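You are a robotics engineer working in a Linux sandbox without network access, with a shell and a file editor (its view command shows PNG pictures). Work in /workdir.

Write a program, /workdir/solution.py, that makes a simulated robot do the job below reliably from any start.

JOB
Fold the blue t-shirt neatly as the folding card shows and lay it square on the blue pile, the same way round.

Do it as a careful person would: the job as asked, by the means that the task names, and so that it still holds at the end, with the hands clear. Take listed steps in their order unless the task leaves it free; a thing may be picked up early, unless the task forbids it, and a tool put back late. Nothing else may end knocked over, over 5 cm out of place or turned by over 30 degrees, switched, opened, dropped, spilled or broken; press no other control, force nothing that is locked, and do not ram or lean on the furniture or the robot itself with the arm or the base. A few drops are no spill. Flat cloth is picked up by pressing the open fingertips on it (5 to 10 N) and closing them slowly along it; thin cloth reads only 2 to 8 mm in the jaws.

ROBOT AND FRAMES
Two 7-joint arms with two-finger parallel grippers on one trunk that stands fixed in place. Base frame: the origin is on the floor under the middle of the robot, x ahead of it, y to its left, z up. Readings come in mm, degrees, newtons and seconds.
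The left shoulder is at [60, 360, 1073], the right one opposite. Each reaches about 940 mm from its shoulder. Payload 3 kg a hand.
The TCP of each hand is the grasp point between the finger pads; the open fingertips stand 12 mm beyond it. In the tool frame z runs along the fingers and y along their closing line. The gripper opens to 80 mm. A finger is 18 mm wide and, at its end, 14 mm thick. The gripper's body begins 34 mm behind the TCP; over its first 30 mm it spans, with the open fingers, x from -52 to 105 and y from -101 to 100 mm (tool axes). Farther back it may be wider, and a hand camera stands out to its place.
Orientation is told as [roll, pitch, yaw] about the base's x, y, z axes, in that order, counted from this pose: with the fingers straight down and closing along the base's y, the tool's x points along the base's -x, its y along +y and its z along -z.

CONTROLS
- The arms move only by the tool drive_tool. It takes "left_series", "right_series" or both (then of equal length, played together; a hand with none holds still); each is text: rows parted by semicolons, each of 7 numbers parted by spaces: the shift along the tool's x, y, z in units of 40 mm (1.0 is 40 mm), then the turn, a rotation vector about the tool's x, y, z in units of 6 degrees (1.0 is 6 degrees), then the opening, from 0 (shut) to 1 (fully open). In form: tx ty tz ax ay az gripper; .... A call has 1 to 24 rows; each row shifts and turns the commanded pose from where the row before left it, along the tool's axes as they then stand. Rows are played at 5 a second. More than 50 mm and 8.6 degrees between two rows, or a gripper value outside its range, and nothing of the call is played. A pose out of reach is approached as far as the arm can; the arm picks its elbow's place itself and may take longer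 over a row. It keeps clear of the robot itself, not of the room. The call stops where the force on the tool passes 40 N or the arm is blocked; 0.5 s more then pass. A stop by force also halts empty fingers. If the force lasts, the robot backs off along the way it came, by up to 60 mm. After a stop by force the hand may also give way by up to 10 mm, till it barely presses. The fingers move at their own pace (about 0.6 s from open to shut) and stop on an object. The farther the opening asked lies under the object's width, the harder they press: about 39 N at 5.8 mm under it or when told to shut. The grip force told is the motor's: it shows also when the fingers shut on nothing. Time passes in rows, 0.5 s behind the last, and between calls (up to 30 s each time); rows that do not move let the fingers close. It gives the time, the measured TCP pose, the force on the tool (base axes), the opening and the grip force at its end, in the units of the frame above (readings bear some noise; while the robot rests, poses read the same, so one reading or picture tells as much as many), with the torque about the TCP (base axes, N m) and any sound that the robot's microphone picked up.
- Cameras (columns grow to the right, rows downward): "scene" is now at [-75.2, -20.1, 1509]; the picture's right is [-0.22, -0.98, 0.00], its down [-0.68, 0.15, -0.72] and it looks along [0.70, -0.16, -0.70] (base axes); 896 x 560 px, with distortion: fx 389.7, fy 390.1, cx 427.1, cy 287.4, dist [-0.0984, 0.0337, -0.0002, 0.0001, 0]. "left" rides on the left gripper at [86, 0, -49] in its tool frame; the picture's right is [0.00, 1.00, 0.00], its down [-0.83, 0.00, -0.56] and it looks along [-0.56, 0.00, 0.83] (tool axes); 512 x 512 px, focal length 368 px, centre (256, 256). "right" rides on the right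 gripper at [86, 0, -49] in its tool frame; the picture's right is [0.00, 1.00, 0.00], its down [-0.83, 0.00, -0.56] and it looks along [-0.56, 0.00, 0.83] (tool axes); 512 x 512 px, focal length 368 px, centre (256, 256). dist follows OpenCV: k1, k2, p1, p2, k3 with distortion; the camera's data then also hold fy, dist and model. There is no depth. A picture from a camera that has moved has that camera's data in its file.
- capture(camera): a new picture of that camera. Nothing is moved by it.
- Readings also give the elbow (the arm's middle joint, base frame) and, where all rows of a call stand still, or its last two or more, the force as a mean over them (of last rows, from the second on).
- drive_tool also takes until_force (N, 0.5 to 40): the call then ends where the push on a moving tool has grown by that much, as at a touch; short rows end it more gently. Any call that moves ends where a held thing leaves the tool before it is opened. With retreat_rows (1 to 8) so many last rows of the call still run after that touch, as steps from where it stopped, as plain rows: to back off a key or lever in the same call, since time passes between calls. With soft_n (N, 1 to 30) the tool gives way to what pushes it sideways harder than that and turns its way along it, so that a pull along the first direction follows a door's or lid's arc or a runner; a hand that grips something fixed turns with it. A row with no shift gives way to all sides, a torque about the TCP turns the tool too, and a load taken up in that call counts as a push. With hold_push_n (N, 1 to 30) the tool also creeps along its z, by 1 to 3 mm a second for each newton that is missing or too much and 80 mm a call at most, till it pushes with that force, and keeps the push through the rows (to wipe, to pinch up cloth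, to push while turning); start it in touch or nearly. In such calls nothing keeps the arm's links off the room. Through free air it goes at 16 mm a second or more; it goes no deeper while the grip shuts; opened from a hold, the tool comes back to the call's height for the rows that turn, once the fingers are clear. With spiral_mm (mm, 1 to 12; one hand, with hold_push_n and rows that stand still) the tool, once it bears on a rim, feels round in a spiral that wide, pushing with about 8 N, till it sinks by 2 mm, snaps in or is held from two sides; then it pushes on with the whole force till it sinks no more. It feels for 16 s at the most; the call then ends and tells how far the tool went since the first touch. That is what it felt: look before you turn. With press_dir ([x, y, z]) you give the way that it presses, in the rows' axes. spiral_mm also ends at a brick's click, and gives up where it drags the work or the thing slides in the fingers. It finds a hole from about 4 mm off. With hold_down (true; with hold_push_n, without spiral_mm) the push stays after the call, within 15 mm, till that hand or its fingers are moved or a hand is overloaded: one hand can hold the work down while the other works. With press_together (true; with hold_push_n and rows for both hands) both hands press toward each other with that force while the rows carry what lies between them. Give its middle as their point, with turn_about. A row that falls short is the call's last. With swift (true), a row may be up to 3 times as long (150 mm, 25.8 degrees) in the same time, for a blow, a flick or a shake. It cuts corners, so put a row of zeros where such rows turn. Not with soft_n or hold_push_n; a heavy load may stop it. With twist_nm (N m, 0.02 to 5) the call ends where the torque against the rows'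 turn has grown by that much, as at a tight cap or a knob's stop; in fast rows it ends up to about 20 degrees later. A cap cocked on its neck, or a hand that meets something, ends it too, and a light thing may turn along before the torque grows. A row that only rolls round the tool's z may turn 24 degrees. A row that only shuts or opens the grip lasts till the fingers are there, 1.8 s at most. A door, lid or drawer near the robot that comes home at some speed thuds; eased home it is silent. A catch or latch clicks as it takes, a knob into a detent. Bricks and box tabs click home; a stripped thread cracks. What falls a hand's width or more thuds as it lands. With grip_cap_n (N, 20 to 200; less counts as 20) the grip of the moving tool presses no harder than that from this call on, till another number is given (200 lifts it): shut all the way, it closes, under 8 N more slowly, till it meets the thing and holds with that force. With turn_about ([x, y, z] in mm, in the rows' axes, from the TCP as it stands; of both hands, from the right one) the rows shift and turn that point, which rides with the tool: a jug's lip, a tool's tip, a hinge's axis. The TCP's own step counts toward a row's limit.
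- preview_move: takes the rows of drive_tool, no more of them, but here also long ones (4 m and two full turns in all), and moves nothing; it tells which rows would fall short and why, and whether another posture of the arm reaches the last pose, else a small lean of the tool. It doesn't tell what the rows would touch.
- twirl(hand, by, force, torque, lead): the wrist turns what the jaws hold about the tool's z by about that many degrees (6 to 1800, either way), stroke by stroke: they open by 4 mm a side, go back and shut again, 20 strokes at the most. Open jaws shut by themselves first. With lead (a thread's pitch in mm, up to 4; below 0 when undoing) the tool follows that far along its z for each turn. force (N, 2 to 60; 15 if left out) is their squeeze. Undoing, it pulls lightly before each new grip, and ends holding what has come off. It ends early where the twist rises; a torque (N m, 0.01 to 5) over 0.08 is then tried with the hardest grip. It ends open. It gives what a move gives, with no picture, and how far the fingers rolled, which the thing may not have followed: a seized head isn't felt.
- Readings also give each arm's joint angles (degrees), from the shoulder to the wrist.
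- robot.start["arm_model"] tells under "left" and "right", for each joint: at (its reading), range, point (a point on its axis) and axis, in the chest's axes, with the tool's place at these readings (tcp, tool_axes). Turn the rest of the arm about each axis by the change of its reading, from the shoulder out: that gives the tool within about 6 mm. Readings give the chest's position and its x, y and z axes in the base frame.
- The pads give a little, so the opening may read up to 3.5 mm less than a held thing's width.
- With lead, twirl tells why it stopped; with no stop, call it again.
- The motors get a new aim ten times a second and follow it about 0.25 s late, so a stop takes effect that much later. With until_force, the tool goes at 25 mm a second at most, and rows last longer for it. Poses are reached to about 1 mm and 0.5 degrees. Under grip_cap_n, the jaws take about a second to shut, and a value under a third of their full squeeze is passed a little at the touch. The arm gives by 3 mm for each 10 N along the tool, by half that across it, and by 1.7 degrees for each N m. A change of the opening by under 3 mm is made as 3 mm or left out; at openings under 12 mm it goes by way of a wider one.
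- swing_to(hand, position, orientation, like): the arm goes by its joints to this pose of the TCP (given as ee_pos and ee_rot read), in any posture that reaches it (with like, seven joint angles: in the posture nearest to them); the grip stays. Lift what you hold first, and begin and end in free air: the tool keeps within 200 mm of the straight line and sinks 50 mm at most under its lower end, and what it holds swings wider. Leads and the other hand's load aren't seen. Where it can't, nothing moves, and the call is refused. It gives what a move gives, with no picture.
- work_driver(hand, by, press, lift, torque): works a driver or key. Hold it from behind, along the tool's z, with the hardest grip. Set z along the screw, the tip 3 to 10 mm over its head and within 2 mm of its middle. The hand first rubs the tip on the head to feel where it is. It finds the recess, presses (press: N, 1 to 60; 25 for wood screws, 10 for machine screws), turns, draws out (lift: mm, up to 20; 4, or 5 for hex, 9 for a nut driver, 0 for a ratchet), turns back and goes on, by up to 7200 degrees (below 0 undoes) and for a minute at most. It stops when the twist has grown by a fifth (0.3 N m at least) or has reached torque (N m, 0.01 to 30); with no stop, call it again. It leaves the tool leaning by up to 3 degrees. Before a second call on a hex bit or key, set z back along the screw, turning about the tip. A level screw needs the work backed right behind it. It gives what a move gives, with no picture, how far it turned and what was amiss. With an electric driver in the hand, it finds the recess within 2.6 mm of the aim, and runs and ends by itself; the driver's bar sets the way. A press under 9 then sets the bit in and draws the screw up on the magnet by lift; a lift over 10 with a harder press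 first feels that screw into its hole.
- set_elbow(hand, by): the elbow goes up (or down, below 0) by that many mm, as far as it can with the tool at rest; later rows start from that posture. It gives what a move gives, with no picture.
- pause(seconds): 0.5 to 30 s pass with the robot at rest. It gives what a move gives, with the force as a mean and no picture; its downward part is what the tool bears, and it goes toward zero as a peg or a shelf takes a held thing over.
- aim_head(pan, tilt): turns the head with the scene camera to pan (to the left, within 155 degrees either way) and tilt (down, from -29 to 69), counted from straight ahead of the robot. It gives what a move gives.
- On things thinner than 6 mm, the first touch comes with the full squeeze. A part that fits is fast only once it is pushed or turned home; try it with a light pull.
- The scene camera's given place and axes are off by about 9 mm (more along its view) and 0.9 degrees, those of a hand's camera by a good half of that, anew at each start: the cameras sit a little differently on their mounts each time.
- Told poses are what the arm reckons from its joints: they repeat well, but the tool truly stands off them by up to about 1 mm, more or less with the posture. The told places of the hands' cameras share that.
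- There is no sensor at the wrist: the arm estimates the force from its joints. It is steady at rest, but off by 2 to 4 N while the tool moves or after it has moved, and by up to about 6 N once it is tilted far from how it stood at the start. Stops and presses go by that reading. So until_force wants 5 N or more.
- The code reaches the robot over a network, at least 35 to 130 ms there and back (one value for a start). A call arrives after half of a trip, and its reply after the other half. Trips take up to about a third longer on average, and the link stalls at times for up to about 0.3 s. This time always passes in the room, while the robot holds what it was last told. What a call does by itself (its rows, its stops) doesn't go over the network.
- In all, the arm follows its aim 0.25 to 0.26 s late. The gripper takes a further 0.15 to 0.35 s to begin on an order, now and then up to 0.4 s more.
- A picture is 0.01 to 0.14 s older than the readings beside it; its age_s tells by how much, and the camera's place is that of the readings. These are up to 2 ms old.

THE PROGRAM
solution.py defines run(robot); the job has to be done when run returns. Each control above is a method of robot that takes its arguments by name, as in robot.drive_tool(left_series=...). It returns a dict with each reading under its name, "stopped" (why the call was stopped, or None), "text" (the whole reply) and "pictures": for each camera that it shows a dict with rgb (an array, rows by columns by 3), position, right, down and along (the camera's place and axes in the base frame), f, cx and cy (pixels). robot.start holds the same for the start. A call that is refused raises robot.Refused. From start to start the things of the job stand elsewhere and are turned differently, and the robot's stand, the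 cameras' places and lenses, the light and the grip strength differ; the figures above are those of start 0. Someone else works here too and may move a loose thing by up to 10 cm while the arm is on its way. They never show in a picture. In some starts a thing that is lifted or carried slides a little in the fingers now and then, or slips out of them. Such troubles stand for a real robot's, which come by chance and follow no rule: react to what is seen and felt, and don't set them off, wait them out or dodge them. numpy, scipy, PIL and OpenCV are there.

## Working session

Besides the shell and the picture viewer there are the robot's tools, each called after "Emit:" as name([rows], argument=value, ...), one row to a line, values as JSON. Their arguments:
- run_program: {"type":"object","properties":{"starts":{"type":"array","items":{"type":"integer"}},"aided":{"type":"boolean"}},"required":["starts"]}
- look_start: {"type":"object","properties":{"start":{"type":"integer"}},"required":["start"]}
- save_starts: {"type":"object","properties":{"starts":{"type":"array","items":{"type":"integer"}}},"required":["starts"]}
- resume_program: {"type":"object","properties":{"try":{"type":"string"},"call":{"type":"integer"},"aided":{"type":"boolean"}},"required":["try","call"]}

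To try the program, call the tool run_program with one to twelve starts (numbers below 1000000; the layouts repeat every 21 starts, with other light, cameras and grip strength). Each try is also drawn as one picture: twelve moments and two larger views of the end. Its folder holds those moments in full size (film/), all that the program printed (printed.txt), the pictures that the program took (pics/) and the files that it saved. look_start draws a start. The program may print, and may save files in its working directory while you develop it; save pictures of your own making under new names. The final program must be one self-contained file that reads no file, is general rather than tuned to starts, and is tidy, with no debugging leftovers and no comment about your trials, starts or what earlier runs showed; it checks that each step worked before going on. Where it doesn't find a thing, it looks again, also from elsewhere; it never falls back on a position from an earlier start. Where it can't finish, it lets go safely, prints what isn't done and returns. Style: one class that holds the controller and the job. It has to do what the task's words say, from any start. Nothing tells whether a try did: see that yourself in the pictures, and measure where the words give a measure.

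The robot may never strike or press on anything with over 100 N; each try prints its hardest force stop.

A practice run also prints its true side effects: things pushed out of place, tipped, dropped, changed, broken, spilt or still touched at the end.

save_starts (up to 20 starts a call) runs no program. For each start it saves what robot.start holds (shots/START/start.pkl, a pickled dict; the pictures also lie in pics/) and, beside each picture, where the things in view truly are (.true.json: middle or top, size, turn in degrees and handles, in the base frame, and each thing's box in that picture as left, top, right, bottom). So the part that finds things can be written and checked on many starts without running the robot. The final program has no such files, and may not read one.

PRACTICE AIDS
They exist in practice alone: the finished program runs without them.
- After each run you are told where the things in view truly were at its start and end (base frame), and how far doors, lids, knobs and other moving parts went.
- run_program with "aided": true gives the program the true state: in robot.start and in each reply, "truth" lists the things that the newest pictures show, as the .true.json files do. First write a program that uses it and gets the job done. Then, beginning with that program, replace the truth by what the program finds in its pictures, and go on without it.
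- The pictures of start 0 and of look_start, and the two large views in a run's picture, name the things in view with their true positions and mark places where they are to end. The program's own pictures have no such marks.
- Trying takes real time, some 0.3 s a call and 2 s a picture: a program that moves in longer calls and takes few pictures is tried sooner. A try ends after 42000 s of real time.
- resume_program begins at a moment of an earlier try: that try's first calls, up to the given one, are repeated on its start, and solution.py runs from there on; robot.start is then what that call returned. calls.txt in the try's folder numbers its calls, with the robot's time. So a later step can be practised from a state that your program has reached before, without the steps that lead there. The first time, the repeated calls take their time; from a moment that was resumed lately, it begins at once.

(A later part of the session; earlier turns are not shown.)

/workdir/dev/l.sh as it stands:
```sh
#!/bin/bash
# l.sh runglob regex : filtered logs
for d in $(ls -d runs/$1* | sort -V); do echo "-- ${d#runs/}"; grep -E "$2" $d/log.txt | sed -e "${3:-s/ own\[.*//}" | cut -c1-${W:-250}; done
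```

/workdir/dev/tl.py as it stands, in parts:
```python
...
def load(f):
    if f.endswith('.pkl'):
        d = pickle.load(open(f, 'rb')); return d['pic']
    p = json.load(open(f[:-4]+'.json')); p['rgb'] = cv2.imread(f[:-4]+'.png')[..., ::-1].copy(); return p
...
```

```bash
cd /workdir; ls runs/027_start10 runs/027_start10/v | head -120; cat runs/027_start10/log.txt | cut -c1-420; cat runs/027_start10/printed.txt | tail -20
```

```text
runs/027_start10:
calls.txt
film
film.png
log.txt
pics
printed.txt
solution.py
state002.pkl
state017.pkl
state020.pkl
state023.pkl
state027.pkl
state028.pkl
state031.pkl
state032.pkl
state033.pkl
state035.pkl
state036.pkl
state039.pkl
state040.pkl
state041.pkl
state044.pkl
state045.pkl
state046.pkl
state047.pkl
state048.pkl
state049.pkl
state052.pkl
state055.pkl
state056.pkl
state059.pkl
state061.pkl
state062.pkl
state063.pkl
state064.pkl
state075.pkl
state080.pkl
state084.pkl
state087.pkl
state088.pkl
state091.pkl
state093.pkl
state095.pkl
state096.pkl
state097.pkl
state098.pkl
state105.pkl
state106.pkl
state111.pkl
state115.pkl
v

runs/027_start10/v:
002_survey_scene.cam
002_survey_scene.jpg
004_calibrate_left.cam
004_calibrate_left.jpg
005_calibrate_right.cam
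005_calibrate_right.jpg
007_calibrate_left.cam
007_calibrate_left.jpg
008_calibrate_right.cam
008_calibrate_right.jpg
010_calibrate_left.cam
010_calibrate_left.jpg
011_calibrate_right.cam
011_calibrate_right.jpg
013_calibrate_left.cam
013_calibrate_left.jpg
014_calibrate_right.cam
014_calibrate_right.jpg
016_calibrate_left.cam
016_calibrate_left.jpg
017_calibrate_right.cam
017_calibrate_right.jpg
019_findfrontedge_left.cam
019_findfrontedge_left.jpg
020_findfrontedge_right.cam
020_findfrontedge_right.jpg
025_takeside_left.cam
025_takeside_left.jpg
026_takeside_right.cam
026_takeside_right.jpg
030_pinched_left.cam
030_pinched_left.jpg
031_pinched_right.cam
031_pinched_right.jpg
038_foldfarside_left.cam
038_foldfarside_left.jpg
039_foldfarside_right.cam
039_foldfarside_right.jpg
043_pinched_left.cam
043_pinched_left.jpg
044_pinched_right.cam
044_pinched_right.jpg
051_foldhem_left.cam
051_foldhem_left.jpg
052_foldhem_right.cam
052_foldhem_right.jpg
058_pinched_left.cam
058_pinched_left.jpg
059_pinched_right.cam
059_pinched_right.jpg
061_lifted_scene.cam
061_lifted_scene.jpg
069_fetchpile_right.cam
069_fetchpile_right.jpg
071_fetchpile_right.cam
071_fetchpile_right.jpg
078_fetchpile_right.cam
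078_fetchpile_right.jpg
080_fetchpile_right.cam
080_fetchpile_right.jpg
083_layonpile_left.cam
083_layonpile_left.jpg
084_layonpile_right.cam
084_layonpile_right.jpg
090_pinched_left.cam
090_pinched_left.jpg
{'joints': 1, 'inset': 45, 'inset2': 45, 'twist': 12, 'roll': 6, 'top': 265, 'back': 55, 'push_lean': 18, 'press': 20, 'last': 8}
2 == survey t2.3 L[401,620,1100] w79.9 R[400,-619,1100] w79.9 J[-1,-26,-33,137,-15,66,-25][-22,-23,-14,137,-6,65,-32] own[[842,62,755],[813,52,742],[874,-102,771],[626,-234,751]] neck[778,-358,747] o0.32 top796 box[[832,78,744],[634,46,756],[709,-457,751],[785,-459,760]] @03:53
17 == calibrate t12.7 L[669,-60,939] w79.9 R[668,-400,940] w79.9 J[53,46,-27,74,21,65,95][-11,19,8,113,-4,48,-71] own[[842,62,755],[813,52,742],[874,-102,771],[626,-234,751]] neck[778,-358,747] o0.32 top796 box[[832,78,744],[634,46,756],[709,-457,751],[785,-459,760]] @03:54
20 == find_front_edge t14.9 L[618,3,1033] w79.9 R[619,-378,1033] w79.9 J[33,44,-10,57,20,106,26][-1,23,-1,90,-1,97,-1] own[[842,62,755],[813,52,742],[874,-102,771],[626,-234,751]] neck[778,-358,747] o0.32 top796 box[[832,78,744],[634,46,756],[709,-457,751],[785,-459,760]] @03:54
23 == feel_table t20.8 L[601,236,900] w79.9 R[618,-378,1033] w79.9 J[32,16,-20,126,9,39,7][-1,23,-1,90,0,97,-1] own[[842,62,755],[813,52,742],[874,-102,771],[626,-234,751]] neck[778,-358,747] o0.32 top796 box[[832,78,744],[634,46,756],[709,-457,751],[785,-459,760]] @03:54
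27 over t24.8 L[834,41,764] w30.5 R[639,-230,760] w30.0 J[18,75,7,48,10,40,-44][12,38,1,115,-1,27,19] @03:54
28 pressed t25.8 L[836,40,762] w30.5 R[639,-230,756] w30.0 J[18,76,6,46,10,41,-44][12,38,1,115,-1,27,19] F1,0 @03:55
31 pinched t31.4 L[838,38,760] w3.0 R[639,-230,754] w3.5 J[18,78,6,44,9,42,-44][12,38,1,115,-1,26,19] F6,6 @03:59
31 == take_side t31.4 L[838,38,760] w3.0 R[639,-230,754] w3.5 J[18,78,6,44,9,42,-44][12,38,1,115,-1,26,19] own[[840,53,746],[818,60,741],[875,-102,772],[631,-229,742]] neck[777,-356,747] o0.32 top796 box[[846,79,744],[646,60,757],[704,-452,751],[780,-456,761]] @03:59
   found (([842.1,  60.1]), ([ 626.6, -214.6]), 8.977885309825876)
32 hanging t35.0 L[642,182,1487] w2.7 R[638,-363,1487] w1.9 J[12,-5,8,79,-15,64,-68][6,-12,-5,88,-1,59,-89] F[1,-1,-1][1,3,-2] own[[656,201,1479],[699,249,1032],[665,-164,795],[649,-372,1479]] neck[698,-362,1097] o0.11 top1488 @04:01
33 spread t38.6 L[501,286,777] w2.4 R[388,-252,776] w1.9 J[-3,22,10,145,-15,14,-69][18,13,0,164,0,3,-72] own[[505,304,757],[907,262,742],[625,-175,741],[390,-262,762]] neck[721,-337,742] o0.76 top783 @04:03
33 == spread t38.6 L[501,286,777] w2.4 R[388,-252,776] w1.9 J[-3,22,10,145,-15,14,-69][18,13,0,164,0,3,-72] own[[505,304,757],[907,262,742],[625,-175,741],[390,-262,762]] neck[721,-337,742] o0.76 top783 box[[932,259,747],[500,318,749],[382,-263,764],[798,-357,742]] @04:03
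35 opened t42.7 L[671,283,769] w24.6 R[811,-251,768] w23.8 J[-4,40,11,110,-14,31,-74][8,62,1,66,-1,52,-116] own[[681,301,754],[907,262,742],[626,-176,741],[817,-257,754]] neck[722,-338,742] o0.51 top782 @04:05
36 == fold_near_side t44.3 L[671,282,883] w24.6 R[812,-250,883] w23.8 J[-6,26,14,112,-10,43,-76][7,51,2,69,-2,60,-116] own[[685,299,742],[907,262,742],[626,-176,741],[823,-246,755]] neck[722,-338,742] o0.51 top781 box[[931,259,747],[597,304,752],[593,-333,755],[839,-325,744]] @04:06
39 viewed t46.4 L[618,190,1120] w79.9 R[619,-200,1120] w79.9 J[7,9,10,98,1,80,17][28,9,-13,98,4,80,14] own[[685,299,742],[907,262,742],[626,-176,741],[823,-246,755]] neck[722,-338,742] o0.51 top781 @04:06
40 over t48.8 L[611,286,762] w36.5 R[604,-320,763] w36.5 J[-4,34,10,123,-15,24,-72][10,32,-5,126,7,23,-91] @04:07
41 pressed t49.8 L[611,286,757] w36.5 R[605,-320,758] w36.5 J[-5,35,11,123,-15,23,-72][10,33,-5,126,8,21,-91] F3,1 @04:07
44 pinched t51.7 L[611,286,757] w4.1 R[605,-320,756] w3.8 J[-4,35,11,123,-15,23,-72][9,34,-4,126,8,21,-92] F5,5 @04:08
45 peeled t55.4 L[874,330,1265] w3.8 R[871,-311,1268] w3.5 J[-8,24,13,80,-15,22,-78][12,24,-10,81,0,21,-86] F[1,0,-1][1,3,-3] own[[899,340,1188],[863,330,912],[841,-190,779],[910,-216,1068]] neck[883,-328,1135] o0.14 top1270 @04:10
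46 dragged back t59.0 L[456,330,995] w3.8 R[456,-313,1004] w3.2 J[-6,-25,11,159,7,35,-90][16,-26,-9,158,-9,37,-77] own[[473,338,906],[621,324,742],[750,-181,741],[507,-219,796]] neck[486,-329,867] o0.41 top1005 @04:11
47 laid t61.9 L[785,319,767] w3.8 R[785,-301,766] w3.5 J[-3,56,8,79,-9,46,-82][12,56,-9,79,10,46,-90] own[[722,334,742],[657,321,742],[754,-176,741],[603,-209,745]] neck[665,-326,742] o0.50 top773 @04:13
48 opened t63.2 L[785,318,766] w23.8 R[786,-300,767] w24.3 J[-3,56,8,79,-9,46,-82][12,56,-9,78,10,46,-90] own[[721,334,742],[656,321,742],[754,-176,741],[602,-209,746]] neck[661,-325,742] o0.51 top777 @04:13
49 == fold_far_side t65.6 L[824,318,881] w23.8 R[824,-300,882] w24.3 J[-2,53,9,65,-8,62,-84][10,53,-8,66,8,62,-89] own[[721,333,742],[656,321,742],[754,-176,741],[602,-209,746]] neck[660,-326,742] o0.51 top770 box[[819,328,758],[559,339,749],[537,-315,746],[794,-314,756]] @04:14
   found {'left': (611.0, 286.0), 'right': (605.0, -320.0)}
52 viewed t68.1 L[619,230,1121] w79.7 R[618,-150,1119] w79.9 J[12,8,1,100,2,80,12][40,12,-22,95,7,81,16] own[[721,333,742],[656,321,742],[754,-176,741],[602,-209,746]] neck[660,-326,742] o0.51 top770 @04:14
55 over t75.4 L[751,30,765] w63.7 R[573,38,768] w64.0 J[12,67,22,61,-25,56,-147][66,46,-26,113,8,10,44] @04:15
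56 pressed t76.4 L[751,30,759] w63.7 R[574,37,762] w64.0 J[12,68,22,61,-25,56,-147][66,47,-26,113,8,9,44] F1,-1 @04:15
59 pinched t79.4 L[751,29,757] w7.0 R[578,38,758] w5.9 J[12,68,22,61,-25,55,-147][65,48,-25,112,9,9,44] F6,6 @04:17
61 lifted t83.6 L[751,370,1133] w6.8 R[573,360,1128] w5.4 J[-29,42,38,56,2,98,-181][63,48,-14,55,9,36,58] F[-2,1,-4][3,2,-2] own[[701,368,828],[604,356,831],[655,378,854],[656,322,874]] neck[685,326,773] o0.08 top1146 @04:19
62 laid t87.2 L[752,40,777] w6.8 R[575,38,779] w5.1 J[12,64,21,64,-23,55,-146][65,44,-25,114,4,10,44] own[[700,302,743],[596,297,750],[643,291,752],[650,250,745]] neck[674,341,742] o0.25 top796 @04:21
63 opened t88.5 L[751,40,778] w23.8 R[572,40,776] w24.3 J[12,64,21,65,-23,55,-145][65,44,-25,114,4,9,44] own[[700,302,743],[596,298,750],[643,291,752],[650,250,745]] neck[674,341,742] o0.25 top795 @04:22
64 == fold_hem t90.1 L[750,2,892] w23.8 R[573,1,892] w24.3 J[14,57,23,60,-21,66,-144][69,26,-32,123,-1,17,42] own[[700,302,744],[596,297,750],[643,291,752],[650,249,745]] neck[675,340,742] o0.26 top794 box[[779,324,760],[530,320,748],[537,20,769],[799,21,767]] @04:23
   found ({'left': ([750.4,  29.4]), 'right': ([577.1,  36.6])}, -2.3616319635202965, 263.5, 21.90563475513844)
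75 dragged t107.6 L[498,448,1102] w23.8 R[603,-223,786] w78.0 J[-24,-19,11,134,4,65,-94][2,31,11,124,-13,26,-22] own[[700,302,744],[596,297,750],[643,291,752],[650,249,745]] neck[675,340,742] o0.26 top794 F[0,-8,22] folded blue [609,-233,767]/-91.0 folded blue [615,-243,749]/-94.0 @04:23
80 == fetch_pile t112.6 L[498,448,1102] w23.8 R[584,-171,1113] w79.7 J[-24,-19,11,134,4,65,-94][5,6,22,105,-22,81,-57] own[[700,302,744],[596,297,750],[643,291,752],[650,249,745]] neck[675,340,742] o0.26 top794 box[[779,324,760],[530,320,748],[537,20,769],[799,21,767]] F[1,0,0] folded blue [608,-233,769]/-91.0 folded blue [614,-243,749]/-94.0 @04:24
   found ((([ 706. , -655.5]), 0.0, 353.0, 282.0), (([ 602.7, -237.9]), -0.46205902099609375, 353.7627002475979, 282.4988713500376))
84 viewed t115.9 L[620,289,1120] w79.9 R[620,0,1120] w79.7 J[-11,6,18,102,-1,80,8][18,27,18,74,-3,87,35] own[[700,302,744],[596,297,750],[643,291,752],[650,249,745]] neck[675,340,742] o0.26 top794 @04:24
87 over t123.4 L[755,34,771] w64.0 R[570,35,773] w63.7 J[12,70,27,56,-35,64,-140][53,42,-15,117,-6,3,51] @04:25
88 pressed t124.4 L[753,34,765] w64.0 R[572,34,768] w63.7 J[12,70,27,56,-35,63,-140][53,42,-15,116,-6,2,51] F0,-0 @04:25
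91 pinched t127.2 L[755,35,762] w8.4 R[576,35,762] w7.3 J[12,71,27,55,-35,63,-140][52,44,-15,115,-6,2,51] F7,6 @04:27
93 lifted t130.0 L[756,87,1127] w7.3 R[572,80,1127] w6.5 J[-7,46,46,56,-14,84,-155][49,8,-8,108,-4,39,46] F[-2,2,-3][3,1,-3] own[[714,106,836],[593,97,827],[651,119,847],[660,69,870]] neck[673,68,769] o0.07 top1138 @04:29
95 carried t133.5 L[686,-147,1180] w7.0 R[688,-331,1180] w6.2 J[21,33,29,71,-34,50,-38][15,7,-20,98,26,69,-104] own[[682,-200,890],[689,-312,876],[657,-252,897],[715,-244,924]] neck[728,-230,823] o0.07 top1192 @04:30
96 laid t137.1 L[453,-146,814] w7.0 R[453,-333,813] w6.5 J[26,39,27,109,-40,34,-10][16,10,-11,153,74,23,-157] own[[714,-195,797],[734,-332,785],[711,-255,786],[696,-249,800]] neck[796,-239,780] o0.29 top825 @04:32
97 opened t138.4 L[452,-147,813] w24.0 R[450,-330,812] w24.3 J[27,40,27,108,-40,35,-10][17,10,-11,153,74,23,-156] own[[714,-195,797],[733,-333,784],[711,-255,785],[696,-249,800]] neck[795,-240,781] o0.30 top824 @04:33
98 == lay_on_pile t140.7 L[414,-145,930] w24.0 R[413,-331,928] w24.3 J[22,24,36,115,-29,43,-15][9,-21,-9,166,37,32,-122] own[[714,-195,797],[733,-333,784],[711,-255,785],[696,-248,800]] neck[795,-240,781] o0.31 top815 box[[774,-383,779],[770,-96,792],[431,-110,798],[441,-374,791]] F[1,0,-1] folded blue [608,-233,769]/-91.0 folded blue [614,-243,749]/-94.0 @04:34
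   found ({'left': ([754. ,  33.7]), 'right': ([575. ,  33.2])}, 0.15078479013577123, 269.0, 21.460194231811993)
105 beside t150.0 L[499,448,1101] w24.0 R[568,-73,759] w79.9 J[-13,-19,2,134,1,64,-92][17,41,16,108,-36,47,-31] own[[714,-195,797],[733,-333,784],[711,-255,785],[696,-248,800]] neck[795,-240,781] o0.31 top815 F[-1,1,-1] folded blue [608,-233,769]/-91.0 folded blue [614,-243,749]/-94.0 @04:34
106 pushed t155.5 L[499,448,1101] w24.0 R[673,-501,760] w79.9 J[-13,-19,2,134,1,64,-92][-15,42,4,107,-39,34,-68] own[[752,-615,797],[769,-753,784],[747,-675,785],[733,-668,800]] neck[832,-661,780] o0.31 top815 F[0,1,1] folded blue [645,-650,769]/-92.0 folded blue [649,-655,749]/-91.0 @04:37
111 == return_pile t160.4 L[499,449,1102] w24.0 R[692,-592,1112] w79.9 J[-13,-19,2,134,1,64,-92][-21,18,7,91,-26,67,-95] own[[752,-615,797],[769,-753,784],[747,-675,785],[733,-668,800]] neck[832,-661,780] o0.31 top815 box[[809,-804,777],[809,-517,792],[470,-526,798],[477,-791,791]] F[0,1,0] folded blue [645,-650,769]/-92.0 folded blue [649,-655,749]/-91.0 @04:37
   found (([ 650.9, -660.7]), -0.29232025146484375, 371.92883337520783, 289.8431678105818)
115 == final t163.7 L[499,448,1101] w24.0 R[368,-660,932] w79.9 J[-13,-19,2,134,1,64,-92][-26,-10,-18,157,46,20,-86] own[[752,-615,797],[769,-753,784],[747,-675,785],[733,-668,800]] neck[832,-661,780] o0.31 top815 box[[809,-804,777],[809,-517,792],[470,-526,798],[477,-791,791]] F[2,1,-1] folded blue [645,-650,769]/-92.0 folded blue [649,-655,749]/-91.0 @04:37
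edge 511.0 table 740.6
```

View /workdir/runs/027_start10/film.png

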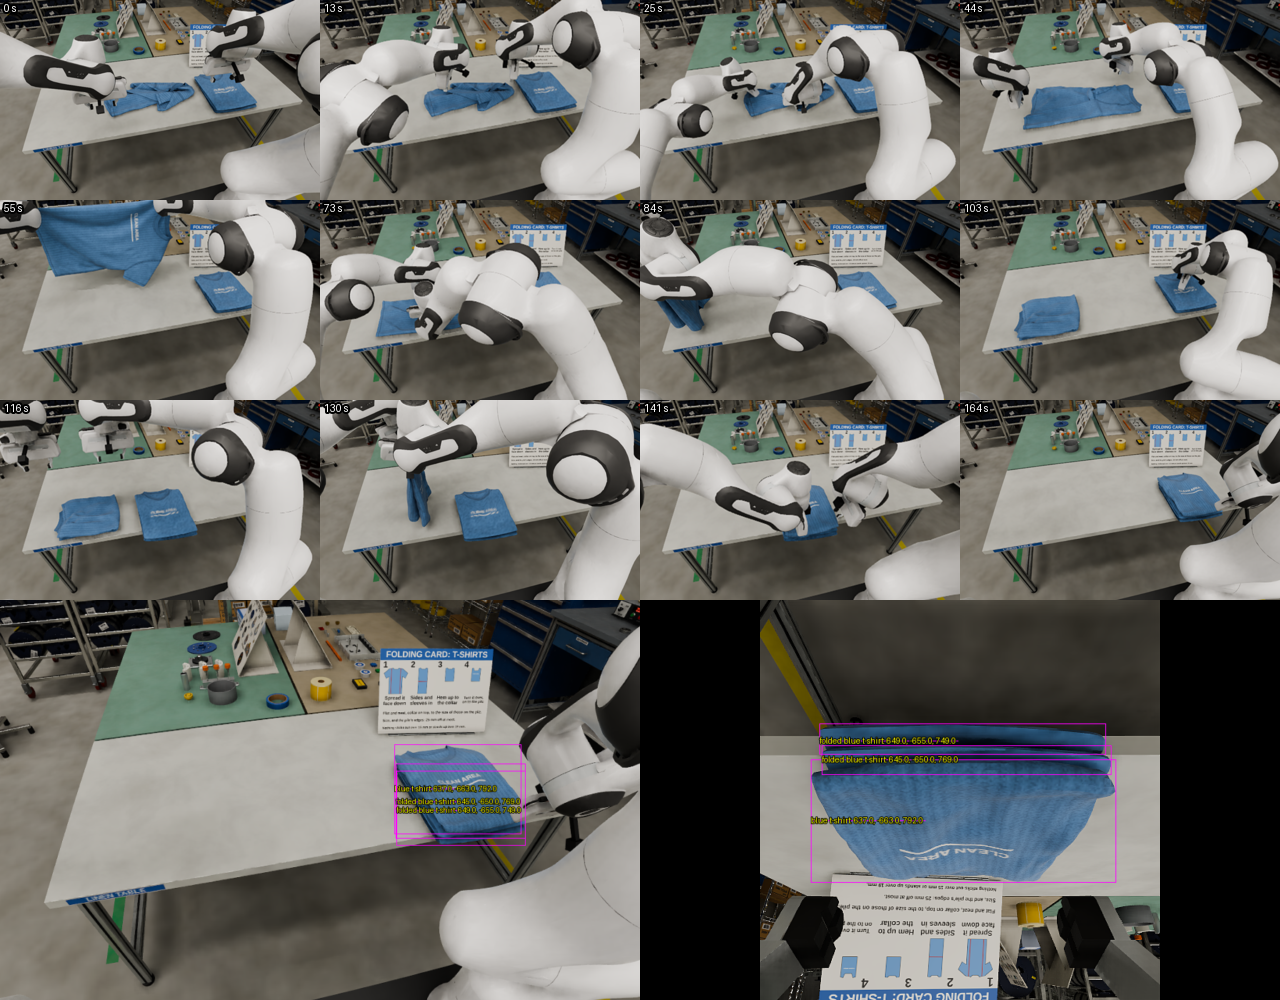

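```bash
cd /workdir; ls runs/027_start10/v | tail -22; ls runs/027_start10/film; python - <<E
import cv2,glob,numpy as np
fs=sorted(glob.glob('runs/027_start10/v/11*.jpg'))+sorted(glob.glob('runs/027_start4/v/1[12]*final*.jpg'))
print(fs)
ims=[cv2.resize(cv2.imread(f),(640,640)) for f in fs[-6:]]
while len(ims)<6: ims.append(np.zeros((640,640,3),np.uint8))
cv2.imwrite('pics/a.jpg',np.vstack([np.hstack(ims[:3]),np.hstack(ims[3:])]))
E
```

```text
084_layonpile_right.cam
084_layonpile_right.jpg
090_pinched_left.cam
090_pinched_left.jpg
091_pinched_right.cam
091_pinched_right.jpg
093_lifted_scene.cam
093_lifted_scene.jpg
095_carried_scene.cam
095_carried_scene.jpg
101_returnpile_right.cam
101_returnpile_right.jpg
103_returnpile_right.cam
103_returnpile_right.jpg
109_returnpile_right.cam
109_returnpile_right.jpg
111_returnpile_right.cam
111_returnpile_right.jpg
113_final_right.cam
113_final_right.jpg
115_final_right.cam
115_final_right.jpg
00_0s.png
01_13s.png
02_25s.png
03_44s.png
04_55s.png
05_73s.png
06_84s.png
07_103s.png
08_116s.png
09_130s.png
10_141s.png
11_164s.png
['runs/027_start10/v/111_returnpile_right.jpg', 'runs/027_start10/v/113_final_right.jpg', 'runs/027_start10/v/115_final_right.jpg']
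```

View /workdir/pics/a.jpg

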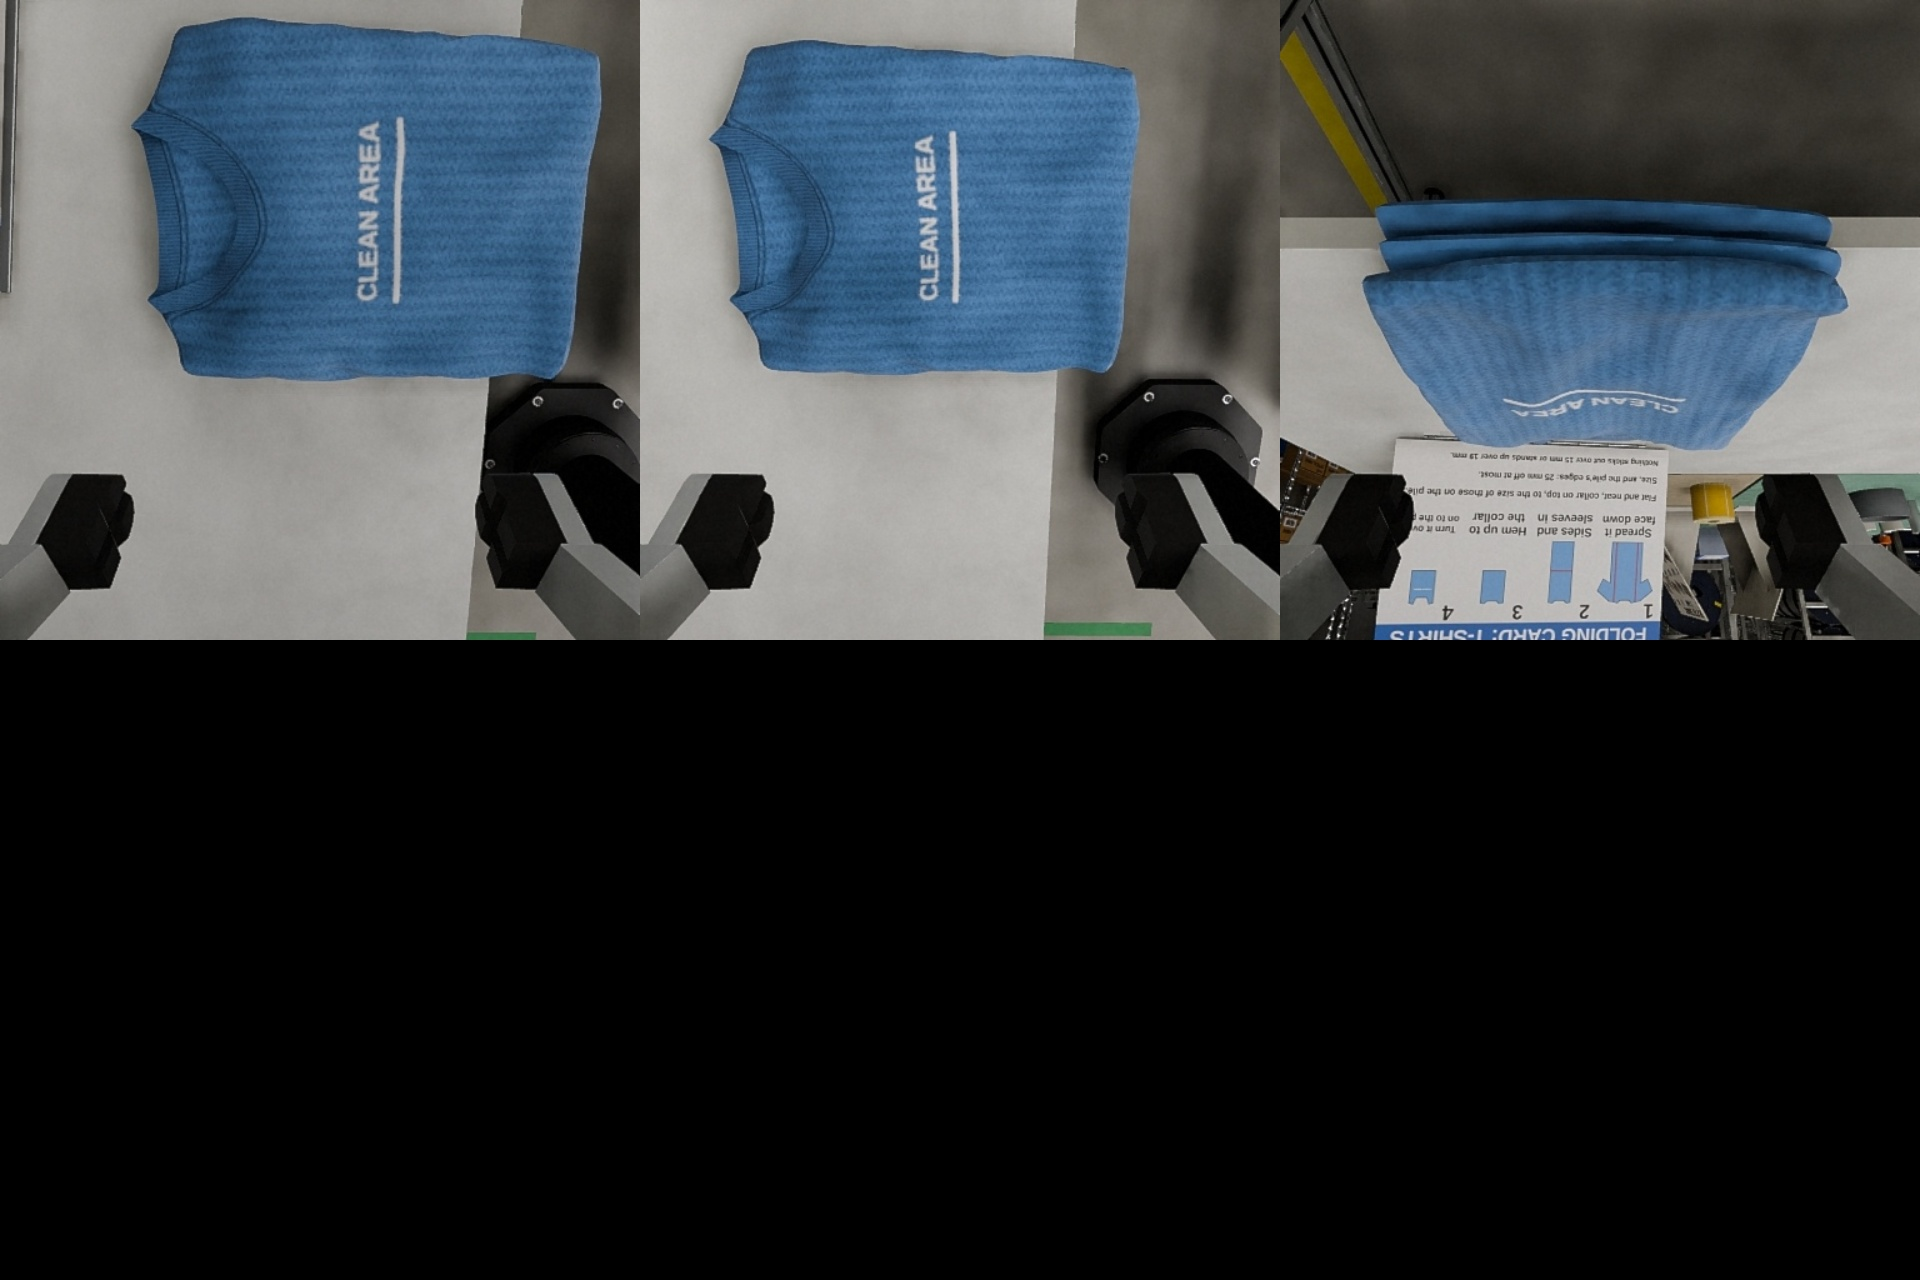

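```bash
cd /workdir; python - <<E
import json,glob
for f in sorted(glob.glob('shots/10/pics/*scene*.true.json'))[:1]:
    for t in json.load(open(f)): print(t)
E
cat runs/027_start10/printed.txt | tail; cat runs/027_start10/calls.txt | awk '{print substr($0,1,150)}' | grep -n -i -E "stop|force" | head -20; W=330 dev/l.sh 027 "SHORT|Failed"
```

```text
time_s
things
-- 027_start0
   SHORT call 106 {'right': ([719.0, -550.0, 759.0], [598.0, -161.0, 765.0])} stopped in row 8 (right hand): the force on the tool passed its limit at 40 N (the readings are from after the stop); the commanded pose is now the measured onestopped in row 8 (right hand): the force on the tool passed its limit at 40 N (the readings 
   SHORT call 114 {'right': ([713.0, -551.0, 759.0], [587.0, -196.0, 763.0])} stopped in row 5 (right hand): the force on the tool passed its limit at 40 N (the readings are from after the stop); the commanded pose is now the measured onestopped in row 5 (right hand): the force on the tool passed its limit at 40 N (the readings 
   SHORT call 122 {'right': ([710.0, -551.0, 759.0], [589.0, -234.0, 764.0])} stopped in row 5 (right hand): the force on the tool passed its limit at 40 N (the readings are from after the stop); the commanded pose is now the measured onestopped in row 5 (right hand): the force on the tool passed its limit at 40 N (the readings 
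    raise self.Failed("the pile is not back in its place")
<run_path>.ShirtFolder.Failed: the pile is not back in its place
-- 027_start1
-- 027_start2
-- 027_start3
-- 027_start4
   SHORT call 106 {'right': ([720.0, -547.0, 759.0], [595.0, -146.0, 765.0])} stopped in row 7 (right hand): the force on the tool passed its limit at 40 N (the readings are from after the stop); the commanded pose is now the measured onestopped in row 7 (right hand): the force on the tool passed its limit at 40 N (the readings 
   SHORT call 114 {'right': ([717.0, -545.0, 759.0], [685.0, -444.0, 767.0])} stopped in row 16 (right hand): the force on the tool passed its limit at 40 N (the readings are from after the stop); the commanded pose is now the measured onestopped in row 16 (right hand): the force on the tool passed its limit at 40 N (the reading
    raise self.Failed("the pile is not back in its place")
<run_path>.ShirtFolder.Failed: the pile is not back in its place
-- 027_start5
    raise self.Failed("the pile was not found")
<run_path>.ShirtFolder.Failed: the pile was not found
-- 027_start6
    raise self.Failed("the middle of the shirt could not be picked up")
<run_path>.ShirtFolder.Failed: the middle of the shirt could not be picked up
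-- 027_start7
    raise self.Failed("the shirt did not come to lie spread, with one side folded in")
<run_path>.ShirtFolder.Failed: the shirt did not come to lie spread, with one side folded in
-- 027_start8
    raise self.Failed("the middle of the shirt could not be picked up")
<run_path>.ShirtFolder.Failed: the middle of the shirt could not be picked up
-- 027_start9
   SHORT call 93 {'right': ([606.0, -223.0, 887.0], [601.0, -219.0, 877.0])} None
   SHORT call 139 {'right': ([709.0, -595.0, 758.0], [675.0, -465.0, 762.0])} stopped in row 20 (right hand): the force on the tool passed its limit at 40 N (the readings are from after the stop); the commanded pose is now the measured onestopped in row 20 (right hand): the force on the tool passed its limit at 40 N (the reading
-- 027_start10
-- 027_start11
```

```bash
cd /workdir; python - <<E
import json,glob
for f in sorted(glob.glob('shots/10/pics/*scene*.true.json'))[:1]:
    d=json.load(open(f))
    for t in d['things']: print(t)
E
ls runs/027_start10/pics | tail -5; cat runs/027_start10/calls.txt | cut -c1-170 | sed -n 60,116p
```

```text
{'name': 'blue t-shirt', 'centre': [760.0, -206.0, 755.0], 'corners': [[832.0, 78.0, 744.0], [634.0, 46.0, 756.0], [709.0, -457.0, 751.0], [785.0, -459.0, 760.0]], 'top_z': 796.0, 'own_corners': [[842.0, 62.0, 755.0], [813.0, 52.0, 742.0], [874.0, -102.0, 771.0], [626.0, -234.0, 751.0]], 'lies_open': 0.32, 'neck': [778.0, -358.0, 747.0], 'box': [291, 231, 545, 328]}
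{'name': 'folded blue t-shirt', 'centre': [710.0, -654.0, 769.0], 'size': [286.0, 372.0, 20.0], 'yaw': -89.0, 'tilt': 0, 'foot_top_z': [760.0, 779.0], 'box': [544, 203, 720, 310]}
{'name': 'folded blue t-shirt', 'centre': [716.0, -662.0, 749.0], 'size': [286.0, 372.0, 20.0], 'yaw': -91.0, 'tilt': 0, 'foot_top_z': [736.0, 762.0], 'box': [547, 227, 719, 317]}
134_right.png
136_right.json
136_right.png
138_right.json
138_right.png
60 83.6 s drive_tool
61 83.7 s capture
62 87.2 s drive_tool
63 88.5 s drive_tool
64 90.1 s drive_tool
65 91.3 s drive_tool
66 93.8 s drive_tool
67 96.8 s swing_to
68 99.0 s drive_tool
69 99.0 s capture
70 100.0 s drive_tool
71 100.1 s capture
72 101.7 s drive_tool
73 103.3 s drive_tool
74 104.2 s drive_tool
75 107.6 s drive_tool
76 109.2 s drive_tool
77 110.7 s drive_tool
78 110.8 s capture
79 112.6 s drive_tool
80 112.7 s capture
81 114.6 s drive_tool
82 115.9 s swing_to
83 116.0 s capture
84 116.0 s capture
85 119.2 s drive_tool
86 121.5 s drive_tool
87 123.4 s drive_tool
88 124.4 s drive_tool
89 127.2 s drive_tool
90 127.3 s capture
91 127.4 s capture
92 130.0 s drive_tool
93 130.0 s capture
94 133.5 s drive_tool
95 133.6 s capture
96 137.1 s drive_tool
97 138.4 s drive_tool
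98 140.7 s drive_tool
99 143.2 s drive_tool
100 145.7 s drive_tool
101 145.8 s capture
102 146.8 s drive_tool
103 146.8 s capture
104 148.8 s drive_tool
105 150.0 s drive_tool
106 155.5 s drive_tool
107 157.8 s drive_tool
108 159.2 s drive_tool
109 159.2 s capture
110 160.4 s drive_tool
111 160.5 s capture
112 161.6 s drive_tool
113 161.7 s capture
114 163.7 s drive_tool
115 163.7 s capture
```

```bash
cd /workdir; W=260 dev/l.sh 027 "over|pressed|pinched|found" | grep -v "^--" -c; for k in 3 5 6 8 9 11; do echo "--- $k"; grep -E "over|pressed|pinched|found|viewed" runs/027_start$k/log.txt | sed -e 's/ own\[.*//' | cut -c1-220 | awk '$1>50 || $1=="found"'; done
```

```text
227
--- 3
   found (([852.9,  80.6]), ([ 645.6, -199.6]), 10.261425687438464)
   found {'left': (610.5, 289.0), 'right': (604.5, -315.0)}
53 viewed t70.2 L[670,229,1120] w80.0 R[670,-150,1119] w80.0 J[0,17,14,87,-2,84,14][20,22,-2,80,3,86,17]
56 over t77.5 L[778,31,764] w63.9 R[636,31,767] w64.0 J[11,76,30,47,-33,63,-145][71,58,-36,108,3,-3,53] @04:15
57 pressed t78.5 L[779,29,761] w63.9 R[639,31,764] w64.0 J[11,77,30,46,-33,62,-146][70,58,-36,107,3,-3,53] F0,-1 @04:16
60 pinched t84.1 L[780,29,758] w5.8 R[644,31,759] w2.5 J[11,77,30,46,-33,62,-146][69,59,-36,106,3,-3,53] F6,6 @04:19
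69 viewed t96.7 L[669,232,1121] w80.0 R[670,-150,1120] w80.0 J[10,17,1,87,2,84,11][31,22,-16,81,8,86,14]
72 over t103.4 L[782,39,765] w64.0 R[637,43,768] w64.0 J[13,74,23,48,-26,61,-149][74,60,-38,105,17,0,43] @04:21
73 pressed t104.4 L[781,39,760] w64.0 R[641,43,764] w64.0 J[13,74,23,48,-26,60,-149][73,61,-37,104,17,0,43] F2,0 @04:22
76 pinched t110.0 L[782,39,758] w8.2 R[645,43,760] w7.9 J[13,75,23,48,-26,60,-149][73,62,-37,103,17,0,44] F6,4 @04:25
   found ({'left': ([781.5,  39.5]), 'right': ([645.5,  42.5])}, -1.2505682253107486, 252.0, 37.702002477662106)
   found ((([ 778.5, -674. ]), 0.0, 355.0, 285.0), (([ 645.4, -251.8]), 3.032702684402466, 353.94069712263814, 283.97259963635054))
101 viewed t145.7 L[670,289,1119] w80.0 R[670,0,1120] w80.0 J[6,16,0,89,1,83,6][19,38,18,56,-7,94,34]
104 over t153.6 L[790,33,771] w64.0 R[637,35,774] w64.0 J[13,73,23,51,-29,56,-147][62,52,-32,104,-42,2,90] @04:32
105 pressed t154.6 L[789,31,768] w64.0 R[637,36,771] w64.0 J[13,73,23,50,-29,56,-147][63,53,-33,104,-42,2,91] F2,0 @04:33
108 pinched t160.1 L[790,31,763] w8.5 R[644,36,764] w4.0 J[14,74,23,48,-29,57,-147][62,55,-33,102,-42,2,91] F6,4 @04:36
117 viewed t171.4 L[670,290,1119] w79.6 R[669,1,1118] w80.0 J[6,15,1,90,1,83,6][22,38,12,55,-4,94,32]
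120 over t177.4 L[791,52,771] w63.6 R[639,62,773] w64.0 J[11,74,24,49,-27,60,-152][65,55,-32,100,-35,6,87] @04:38
121 pressed t178.4 L[790,52,765] w63.6 R[640,61,772] w64.0 J[12,74,24,48,-27,60,-152][64,55,-32,100,-34,6,87] F0,-0 @04:38
124 pinched t181.4 L[792,51,762] w7.6 R[643,61,767] w2.9 J[12,75,23,46,-27,60,-152][64,56,-32,99,-34,6,87] F6,1 @04:40
133 viewed t191.9 L[669,290,1119] w80.0 R[670,0,1118] w80.0 J[6,15,0,90,1,83,6][24,38,9,55,-2,94,32]
136 over t199.2 L[791,66,770] w64.0 R[639,72,774] w64.0 J[10,73,23,50,-26,61,-152][67,56,-34,100,-26,5,80] @04:42
137 pressed t200.2 L[791,65,764] w64.0 R[640,72,770] w64.0 J[11,74,23,49,-26,61,-152][67,57,-34,99,-26,6,80] F0,-1 @04:43
140 pinched t205.8 L[792,64,761] w8.2 R[646,72,765] w3.4 J[11,74,23,49,-26,60,-152][66,58,-33,98,-26,6,80] F6,4 @04:45
   found ({'left': ([791.4,  64.9]), 'right': ([645.6,  71.4])}, -2.532972229298498, 262.0, 37.71591359496649)
   found (([ 743. , -683.4]), 3.945185899734497, 361.0733769463857, 298.2226660637542)
--- 5
   found (([774.4,  28.1]), ([ 586.2, -264.1]), 14.247965942857482)
   found {'left': (606.0, 272.0), 'right': (620.0, -326.0)}
53 viewed t68.7 L[620,231,1119] w80.0 R[621,-149,1120] w79.8 J[10,8,3,100,2,80,12][24,12,-4,94,4,82,19]
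56 over t74.2 L[761,38,764] w64.0 R[562,41,767] w63.8 J[11,69,23,59,-26,57,-147][58,43,-19,114,-12,10,58] @04:15
57 pressed t75.2 L[762,38,762] w64.0 R[563,43,765] w63.8 J[11,69,23,58,-26,57,-146][57,43,-18,114,-12,11,58] F2,0 @04:15
60 pinched t76.7 L[762,38,760] w0.0 R[563,43,763] w0.0 J[12,69,23,58,-26,57,-146][57,43,-18,113,-12,11,58] F2,0 @04:16
69 viewed t86.5 L[617,229,1118] w80.0 R[618,-149,1119] w79.5 J[10,8,3,100,1,80,12][39,12,-21,95,6,81,17]
72 over t92.9 L[761,39,764] w64.0 R[564,44,768] w63.5 J[11,69,23,59,-26,57,-147][66,45,-25,114,7,10,44] @04:18
73 pressed t93.9 L[761,39,762] w64.0 R[563,43,765] w63.5 J[11,69,23,58,-26,57,-147][65,45,-24,114,8,11,44] F2,-0 @04:18
76 pinched t99.4 L[761,38,757] w3.7 R[566,43,759] w0.0 J[12,70,23,57,-26,57,-146][64,46,-24,113,8,10,43] F6,7 @04:21
87 viewed t113.9 L[620,232,1120] w80.0 R[620,-151,1120] w80.0 J[10,8,3,100,1,80,12][18,12,2,94,3,81,19]
90 over t121.7 L[760,37,765] w64.0 R[563,49,767] w64.0 J[11,69,23,59,-26,57,-148][52,42,-14,112,-25,14,70] @04:24
91 pressed t122.7 L[759,39,762] w64.0 R[564,47,762] w64.0 J[11,68,23,59,-26,57,-148][52,43,-14,112,-25,13,70] F1,2 @04:24
94 pinched t128.2 L[759,38,758] w7.4 R[567,48,760] w7.0 J[11,69,23,59,-26,56,-148][51,44,-13,111,-25,13,69] F6,7 @04:27
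   found ({'left': ([758.9,  38.5]), 'right': ([567.6,  47.5])}, -2.719381185726715, 281.5, 20.487315114722662)
    s.tag = s.stage = n.replace('_', ''); s.found = None; getattr(s, n)(); s.note('== '+n)
    raise self.Failed("the pile was not found")
<run_path>.ShirtFolder.Failed: the pile was not found
--- 6
   found (([844.4,  87.3]), ([ 648.9, -199.5]), 12.650619326580607)
   found {'left': (606.0, 286.74212613456484), 'right': (605.0, -321.25787386543516)}
53 viewed t68.0 L[668,229,1119] w79.8 R[670,-151,1121] w80.2 J[7,17,5,88,0,83,12][18,21,0,81,3,85,18]
56 over t73.7 L[800,26,765] w63.8 R[612,24,766] w63.8 J[14,75,23,49,-32,53,-143][66,51,-31,112,-4,0,54] @04:14
57 pressed t74.7 L[800,25,762] w63.8 R[613,24,765] w63.8 J[14,76,23,48,-32,53,-143][65,51,-30,112,-4,0,53] F3,2 @04:15
60 pinched t80.2 L[802,25,758] w6.5 R[617,24,760] w2.3 J[14,77,23,46,-32,54,-143][65,52,-30,110,-4,0,53] F6,6 @04:17
69 viewed t90.6 L[668,229,1118] w79.8 R[670,-149,1119] w80.2 J[11,17,1,87,1,84,12][33,22,-19,81,9,86,14]
72 over t97.9 L[801,41,766] w63.8 R[615,36,767] w63.8 J[13,73,21,50,-29,53,-143][71,55,-32,109,24,1,31] @04:20
73 pressed t98.8 L[802,41,760] w63.8 R[616,34,766] w63.8 J[13,74,21,49,-29,53,-144][71,55,-32,109,24,1,30] F2,2 @04:21
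76 pinched t104.4 L[804,40,758] w7.6 R[620,35,761] w0.0 J[14,75,21,48,-29,53,-144][70,56,-32,108,24,0,30] F6,5 @04:24
85 viewed t114.9 L[670,231,1119] w79.8 R[669,-150,1119] w80.2 J[-8,19,23,87,-5,84,16][0,22,23,82,-6,85,23]
88 over t122.1 L[804,46,765] w63.8 R[618,38,767] w63.8 J[8,77,33,49,-42,56,-140][54,48,-23,105,-51,5,90] @04:26
89 pressed t123.0 L[804,46,761] w63.8 R[619,39,766] w63.8 J[8,77,33,48,-42,56,-140][54,49,-22,105,-50,5,90] F1,1 @04:26
92 pinched t128.6 L[806,46,758] w8.0 R[622,40,760] w0.0 J[8,78,33,46,-42,56,-141][53,50,-22,104,-50,5,90] F6,5 @04:30
    s.tag = s.stage = n.replace('_', ''); s.found = None; getattr(s, n)(); s.note('== '+n)
--- 8
   found (([783. , 103.4]), ([ 615. , -199.2]), 18.168980017334373)
   found {'left': (604.0, 287.0), 'right': (605.0, -311.0)}
53 viewed t68.6 L[668,228,1120] w80.1 R[667,-151,1120] w80.1 J[8,17,4,87,0,84,12][19,21,-1,82,2,85,18]
56 over t74.4 L[795,37,766] w63.9 R[620,35,768] w63.9 J[13,74,23,49,-30,56,-145][67,53,-32,110,-4,0,54] @04:14
57 pressed t75.4 L[796,37,762] w63.9 R[620,35,765] w63.9 J[13,75,23,48,-30,56,-145][67,53,-31,109,-4,-1,54] F1,0 @04:14
60 pinched t81.0 L[797,36,758] w7.8 R[626,35,760] w0.0 J[13,76,23,47,-30,56,-145][66,54,-31,108,-4,-1,55] F6,6 @04:18
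68 viewed t89.6 L[668,229,1119] w80.1 R[670,-150,1118] w80.1 J[-8,18,24,87,-5,84,16][33,22,-18,81,9,86,14]
71 over t96.0 L[796,43,765] w63.9 R[620,42,767] w63.9 J[8,78,34,47,-41,60,-143][71,56,-33,108,17,1,38] @04:20
72 pressed t97.0 L[798,45,763] w63.9 R[622,42,766] w63.9 J[8,77,34,47,-41,59,-142][71,56,-33,108,17,1,38] F1,1 @04:20
75 pinched t100.3 L[799,45,760] w6.0 R[627,42,760] w0.0 J[8,78,34,46,-41,60,-143][70,57,-32,106,17,1,38] F5,4 @04:22
85 viewed t114.2 L[669,230,1120] w80.1 R[668,-150,1119] w79.6 J[10,17,2,87,1,84,12][0,22,23,82,-6,85,23]
88 over t120.4 L[796,47,765] w63.9 R[624,47,767] w63.6 J[12,74,22,49,-28,56,-147][57,50,-25,104,-44,5,87] @04:24
89 pressed t121.4 L[796,47,761] w63.9 R[625,48,765] w63.6 J[13,74,22,49,-28,56,-147][58,51,-26,103,-44,5,88] F1,-0 @04:24
92 pinched t126.9 L[798,46,757] w8.3 R[630,47,760] w0.0 J[13,75,22,48,-28,56,-147][57,52,-26,102,-43,5,88] F6,6 @04:27
    s.tag = s.stage = n.replace('_', ''); s.found = None; getattr(s, n)(); s.note('== '+n)
--- 9
   found (([777.3,  70.4]), ([ 598.2, -229.2]), 15.73795360066558)
   found {'left': (600.0, 275.0), 'right': (610.0, -311.0)}
53 viewed t75.4 L[620,232,1118] w79.9 R[620,-150,1118] w79.9 J[18,8,-6,100,2,80,11][24,12,-5,94,4,81,19]
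56 over t83.6 L[770,41,764] w63.8 R[558,44,766] w64.1 J[15,70,16,55,-18,58,-149][60,43,-20,115,-8,10,55] @04:17
57 pressed t84.6 L[770,42,760] w63.8 R[559,44,763] w64.1 J[15,70,17,54,-18,58,-149][60,44,-20,114,-8,9,55] F1,1 @04:18
60 pinched t90.2 L[771,41,756] w4.3 R[562,44,760] w7.2 J[15,71,17,54,-18,57,-149][59,44,-19,114,-8,9,55] F6,6 @04:21
69 viewed t101.8 L[620,231,1119] w79.9 R[619,-151,1120] w79.9 J[10,8,3,100,1,80,12][40,12,-23,95,8,81,15]
72 over t108.6 L[772,61,763] w63.8 R[557,63,766] w64.1 J[10,69,22,59,-25,57,-148][66,46,-24,112,5,11,46] @04:24
73 pressed t109.6 L[771,61,761] w63.8 R[558,63,762] w64.1 J[10,69,22,58,-25,57,-148][66,46,-24,112,5,11,46] F1,1 @04:24
76 pinched t115.3 L[772,61,756] w7.2 R[561,63,759] w8.2 J[10,70,22,58,-25,57,-148][65,47,-23,111,5,11,46] F7,8 @04:28
   found ({'left': ([771. ,  61.3]), 'right': ([560.5,  62.7])}, -0.37091238224935136, 274.5, 20.487315114722662)
   found ((([ 746.7, -747.7]), 1.8279682397842407, 351.6082125140297, 281.30358262233153), (([ 613.5, -239.3]), 4.730938911437988, 353.5018455693348, 283.5066518467446))
101 viewed t156.0 L[619,289,1119] w79.9 R[620,1,1120] w79.4 J[-8,6,16,103,-1,79,8][15,27,22,75,-5,87,36]
104 over t163.5 L[777,42,770] w63.8 R[553,33,773] w63.6 J[10,74,29,49,-32,63,-144][42,39,-5,115,-42,13,76] @04:35
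105 pressed t164.6 L[777,41,767] w63.8 R[554,33,767] w63.6 J[10,74,29,50,-32,62,-143][42,40,-5,114,-42,13,76] F2,0 @04:36
108 pinched t170.2 L[778,41,762] w4.6 R[557,34,764] w6.7 J[10,75,29,49,-32,62,-143][42,41,-6,114,-43,12,77] F6,6 @04:39
117 viewed t182.8 L[620,290,1119] w79.9 R[620,1,1120] w79.7 J[-5,6,12,102,0,79,7][26,26,8,74,1,87,33]
120 over t189.7 L[772,60,770] w64.1 R[550,51,772] w63.8 J[7,70,28,58,-32,59,-143][51,40,-12,114,-28,11,67] @04:41
121 pressed t190.8 L[772,60,767] w64.1 R[550,51,770] w63.8 J[7,70,29,58,-31,59,-143][52,41,-13,114,-28,11,67] F1,-0 @04:41
124 pinched t196.4 L[772,60,761] w6.0 R[554,52,765] w6.2 J[7,71,28,57,-31,59,-144][51,42,-13,113,-28,10,67] F6,6 @04:43
   found ({'left': ([771.9,  59.9]), 'right': ([554.1,  51.1])}, 2.3099153328357622, 282.0, 20.487315114722662)
   found (([ 711.1, -749.9]), 0.0, 382.0, 328.0)
--- 11
   found (([756.8,  47.6]), ([ 581.8, -256.1]), 16.69759235083783)
   found {'left': (604.0, 281.8616442598242), 'right': (617.0, -328.1383557401758)}
52 viewed t64.0 L[621,229,1121] w80.2 R[621,-149,1120] w80.2 J[15,8,-2,100,2,80,12][40,13,-23,94,7,82,16]
55 over t71.3 L[743,29,765] w63.8 R[579,31,767] w63.8 J[13,65,20,65,-22,54,-145][67,47,-27,114,13,7,38] @04:14
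56 pressed t72.3 L[743,30,762] w63.8 R[580,30,764] w63.8 J[13,65,20,65,-22,54,-145][66,47,-26,114,13,7,37] F2,-1 @04:14
59 pinched t77.9 L[743,29,759] w7.6 R[583,31,759] w3.0 J[13,65,20,65,-22,53,-144][66,48,-26,113,13,7,37] F6,7 @04:18
70 viewed t92.1 L[622,230,1120] w79.4 R[620,-150,1121] w79.4 J[10,8,3,99,2,80,12][19,12,1,94,2,81,19]
73 over t99.5 L[743,44,765] w63.5 R[582,48,768] w63.5 J[10,64,22,68,-26,53,-144][57,45,-20,111,-20,9,65] @04:20
74 pressed t100.5 L[742,44,762] w63.5 R[586,46,763] w63.5 J[10,64,23,68,-25,52,-145][56,46,-19,110,-20,8,65] F3,1 @04:21
77 pinched t106.2 L[743,44,760] w6.8 R[588,46,760] w8.0 J[10,64,23,68,-26,52,-145][56,47,-20,110,-20,8,65] F6,6 @04:24
   found ({'left': ([743. ,  44.2]), 'right': ([588. ,  45.5])}, -0.47633061026643647, 271.0, 24.27767208217454)
   found ((([ 753.3, -707.5]), 3.945185899734497, 354.08996464465656, 284.2558414602963), (([ 606.7, -233.1]), 4.299862861633301, 357.57715753960366, 287.894147755433))
102 viewed t140.7 L[620,289,1121] w80.2 R[621,0,1122] w80.2 J[-4,6,12,102,0,80,8][18,26,18,75,-3,86,35]
105 over t146.7 L[749,34,771] w63.8 R[582,35,774] w63.8 J[7,67,29,64,-32,57,-142][46,42,-11,111,-41,12,78] @04:31
106 pressed t147.7 L[749,35,768] w63.8 R[584,36,768] w63.8 J[7,67,29,63,-32,56,-142][47,43,-12,110,-41,11,79] F1,0 @04:31
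109 pinched t153.3 L[749,35,764] w6.5 R[588,36,764] w6.8 J[8,68,28,62,-32,57,-142][47,44,-12,109,-41,10,79] F6,6 @04:35
   found ({'left': ([749. ,  34.5]), 'right': ([587. ,  35.6])}, -0.3792694423030152, 278.0, 24.058657597031207)
   found (([ 752.4, -706.5]), 6.340191841125488, 360.2276382671951, 303.90755972861484)
```

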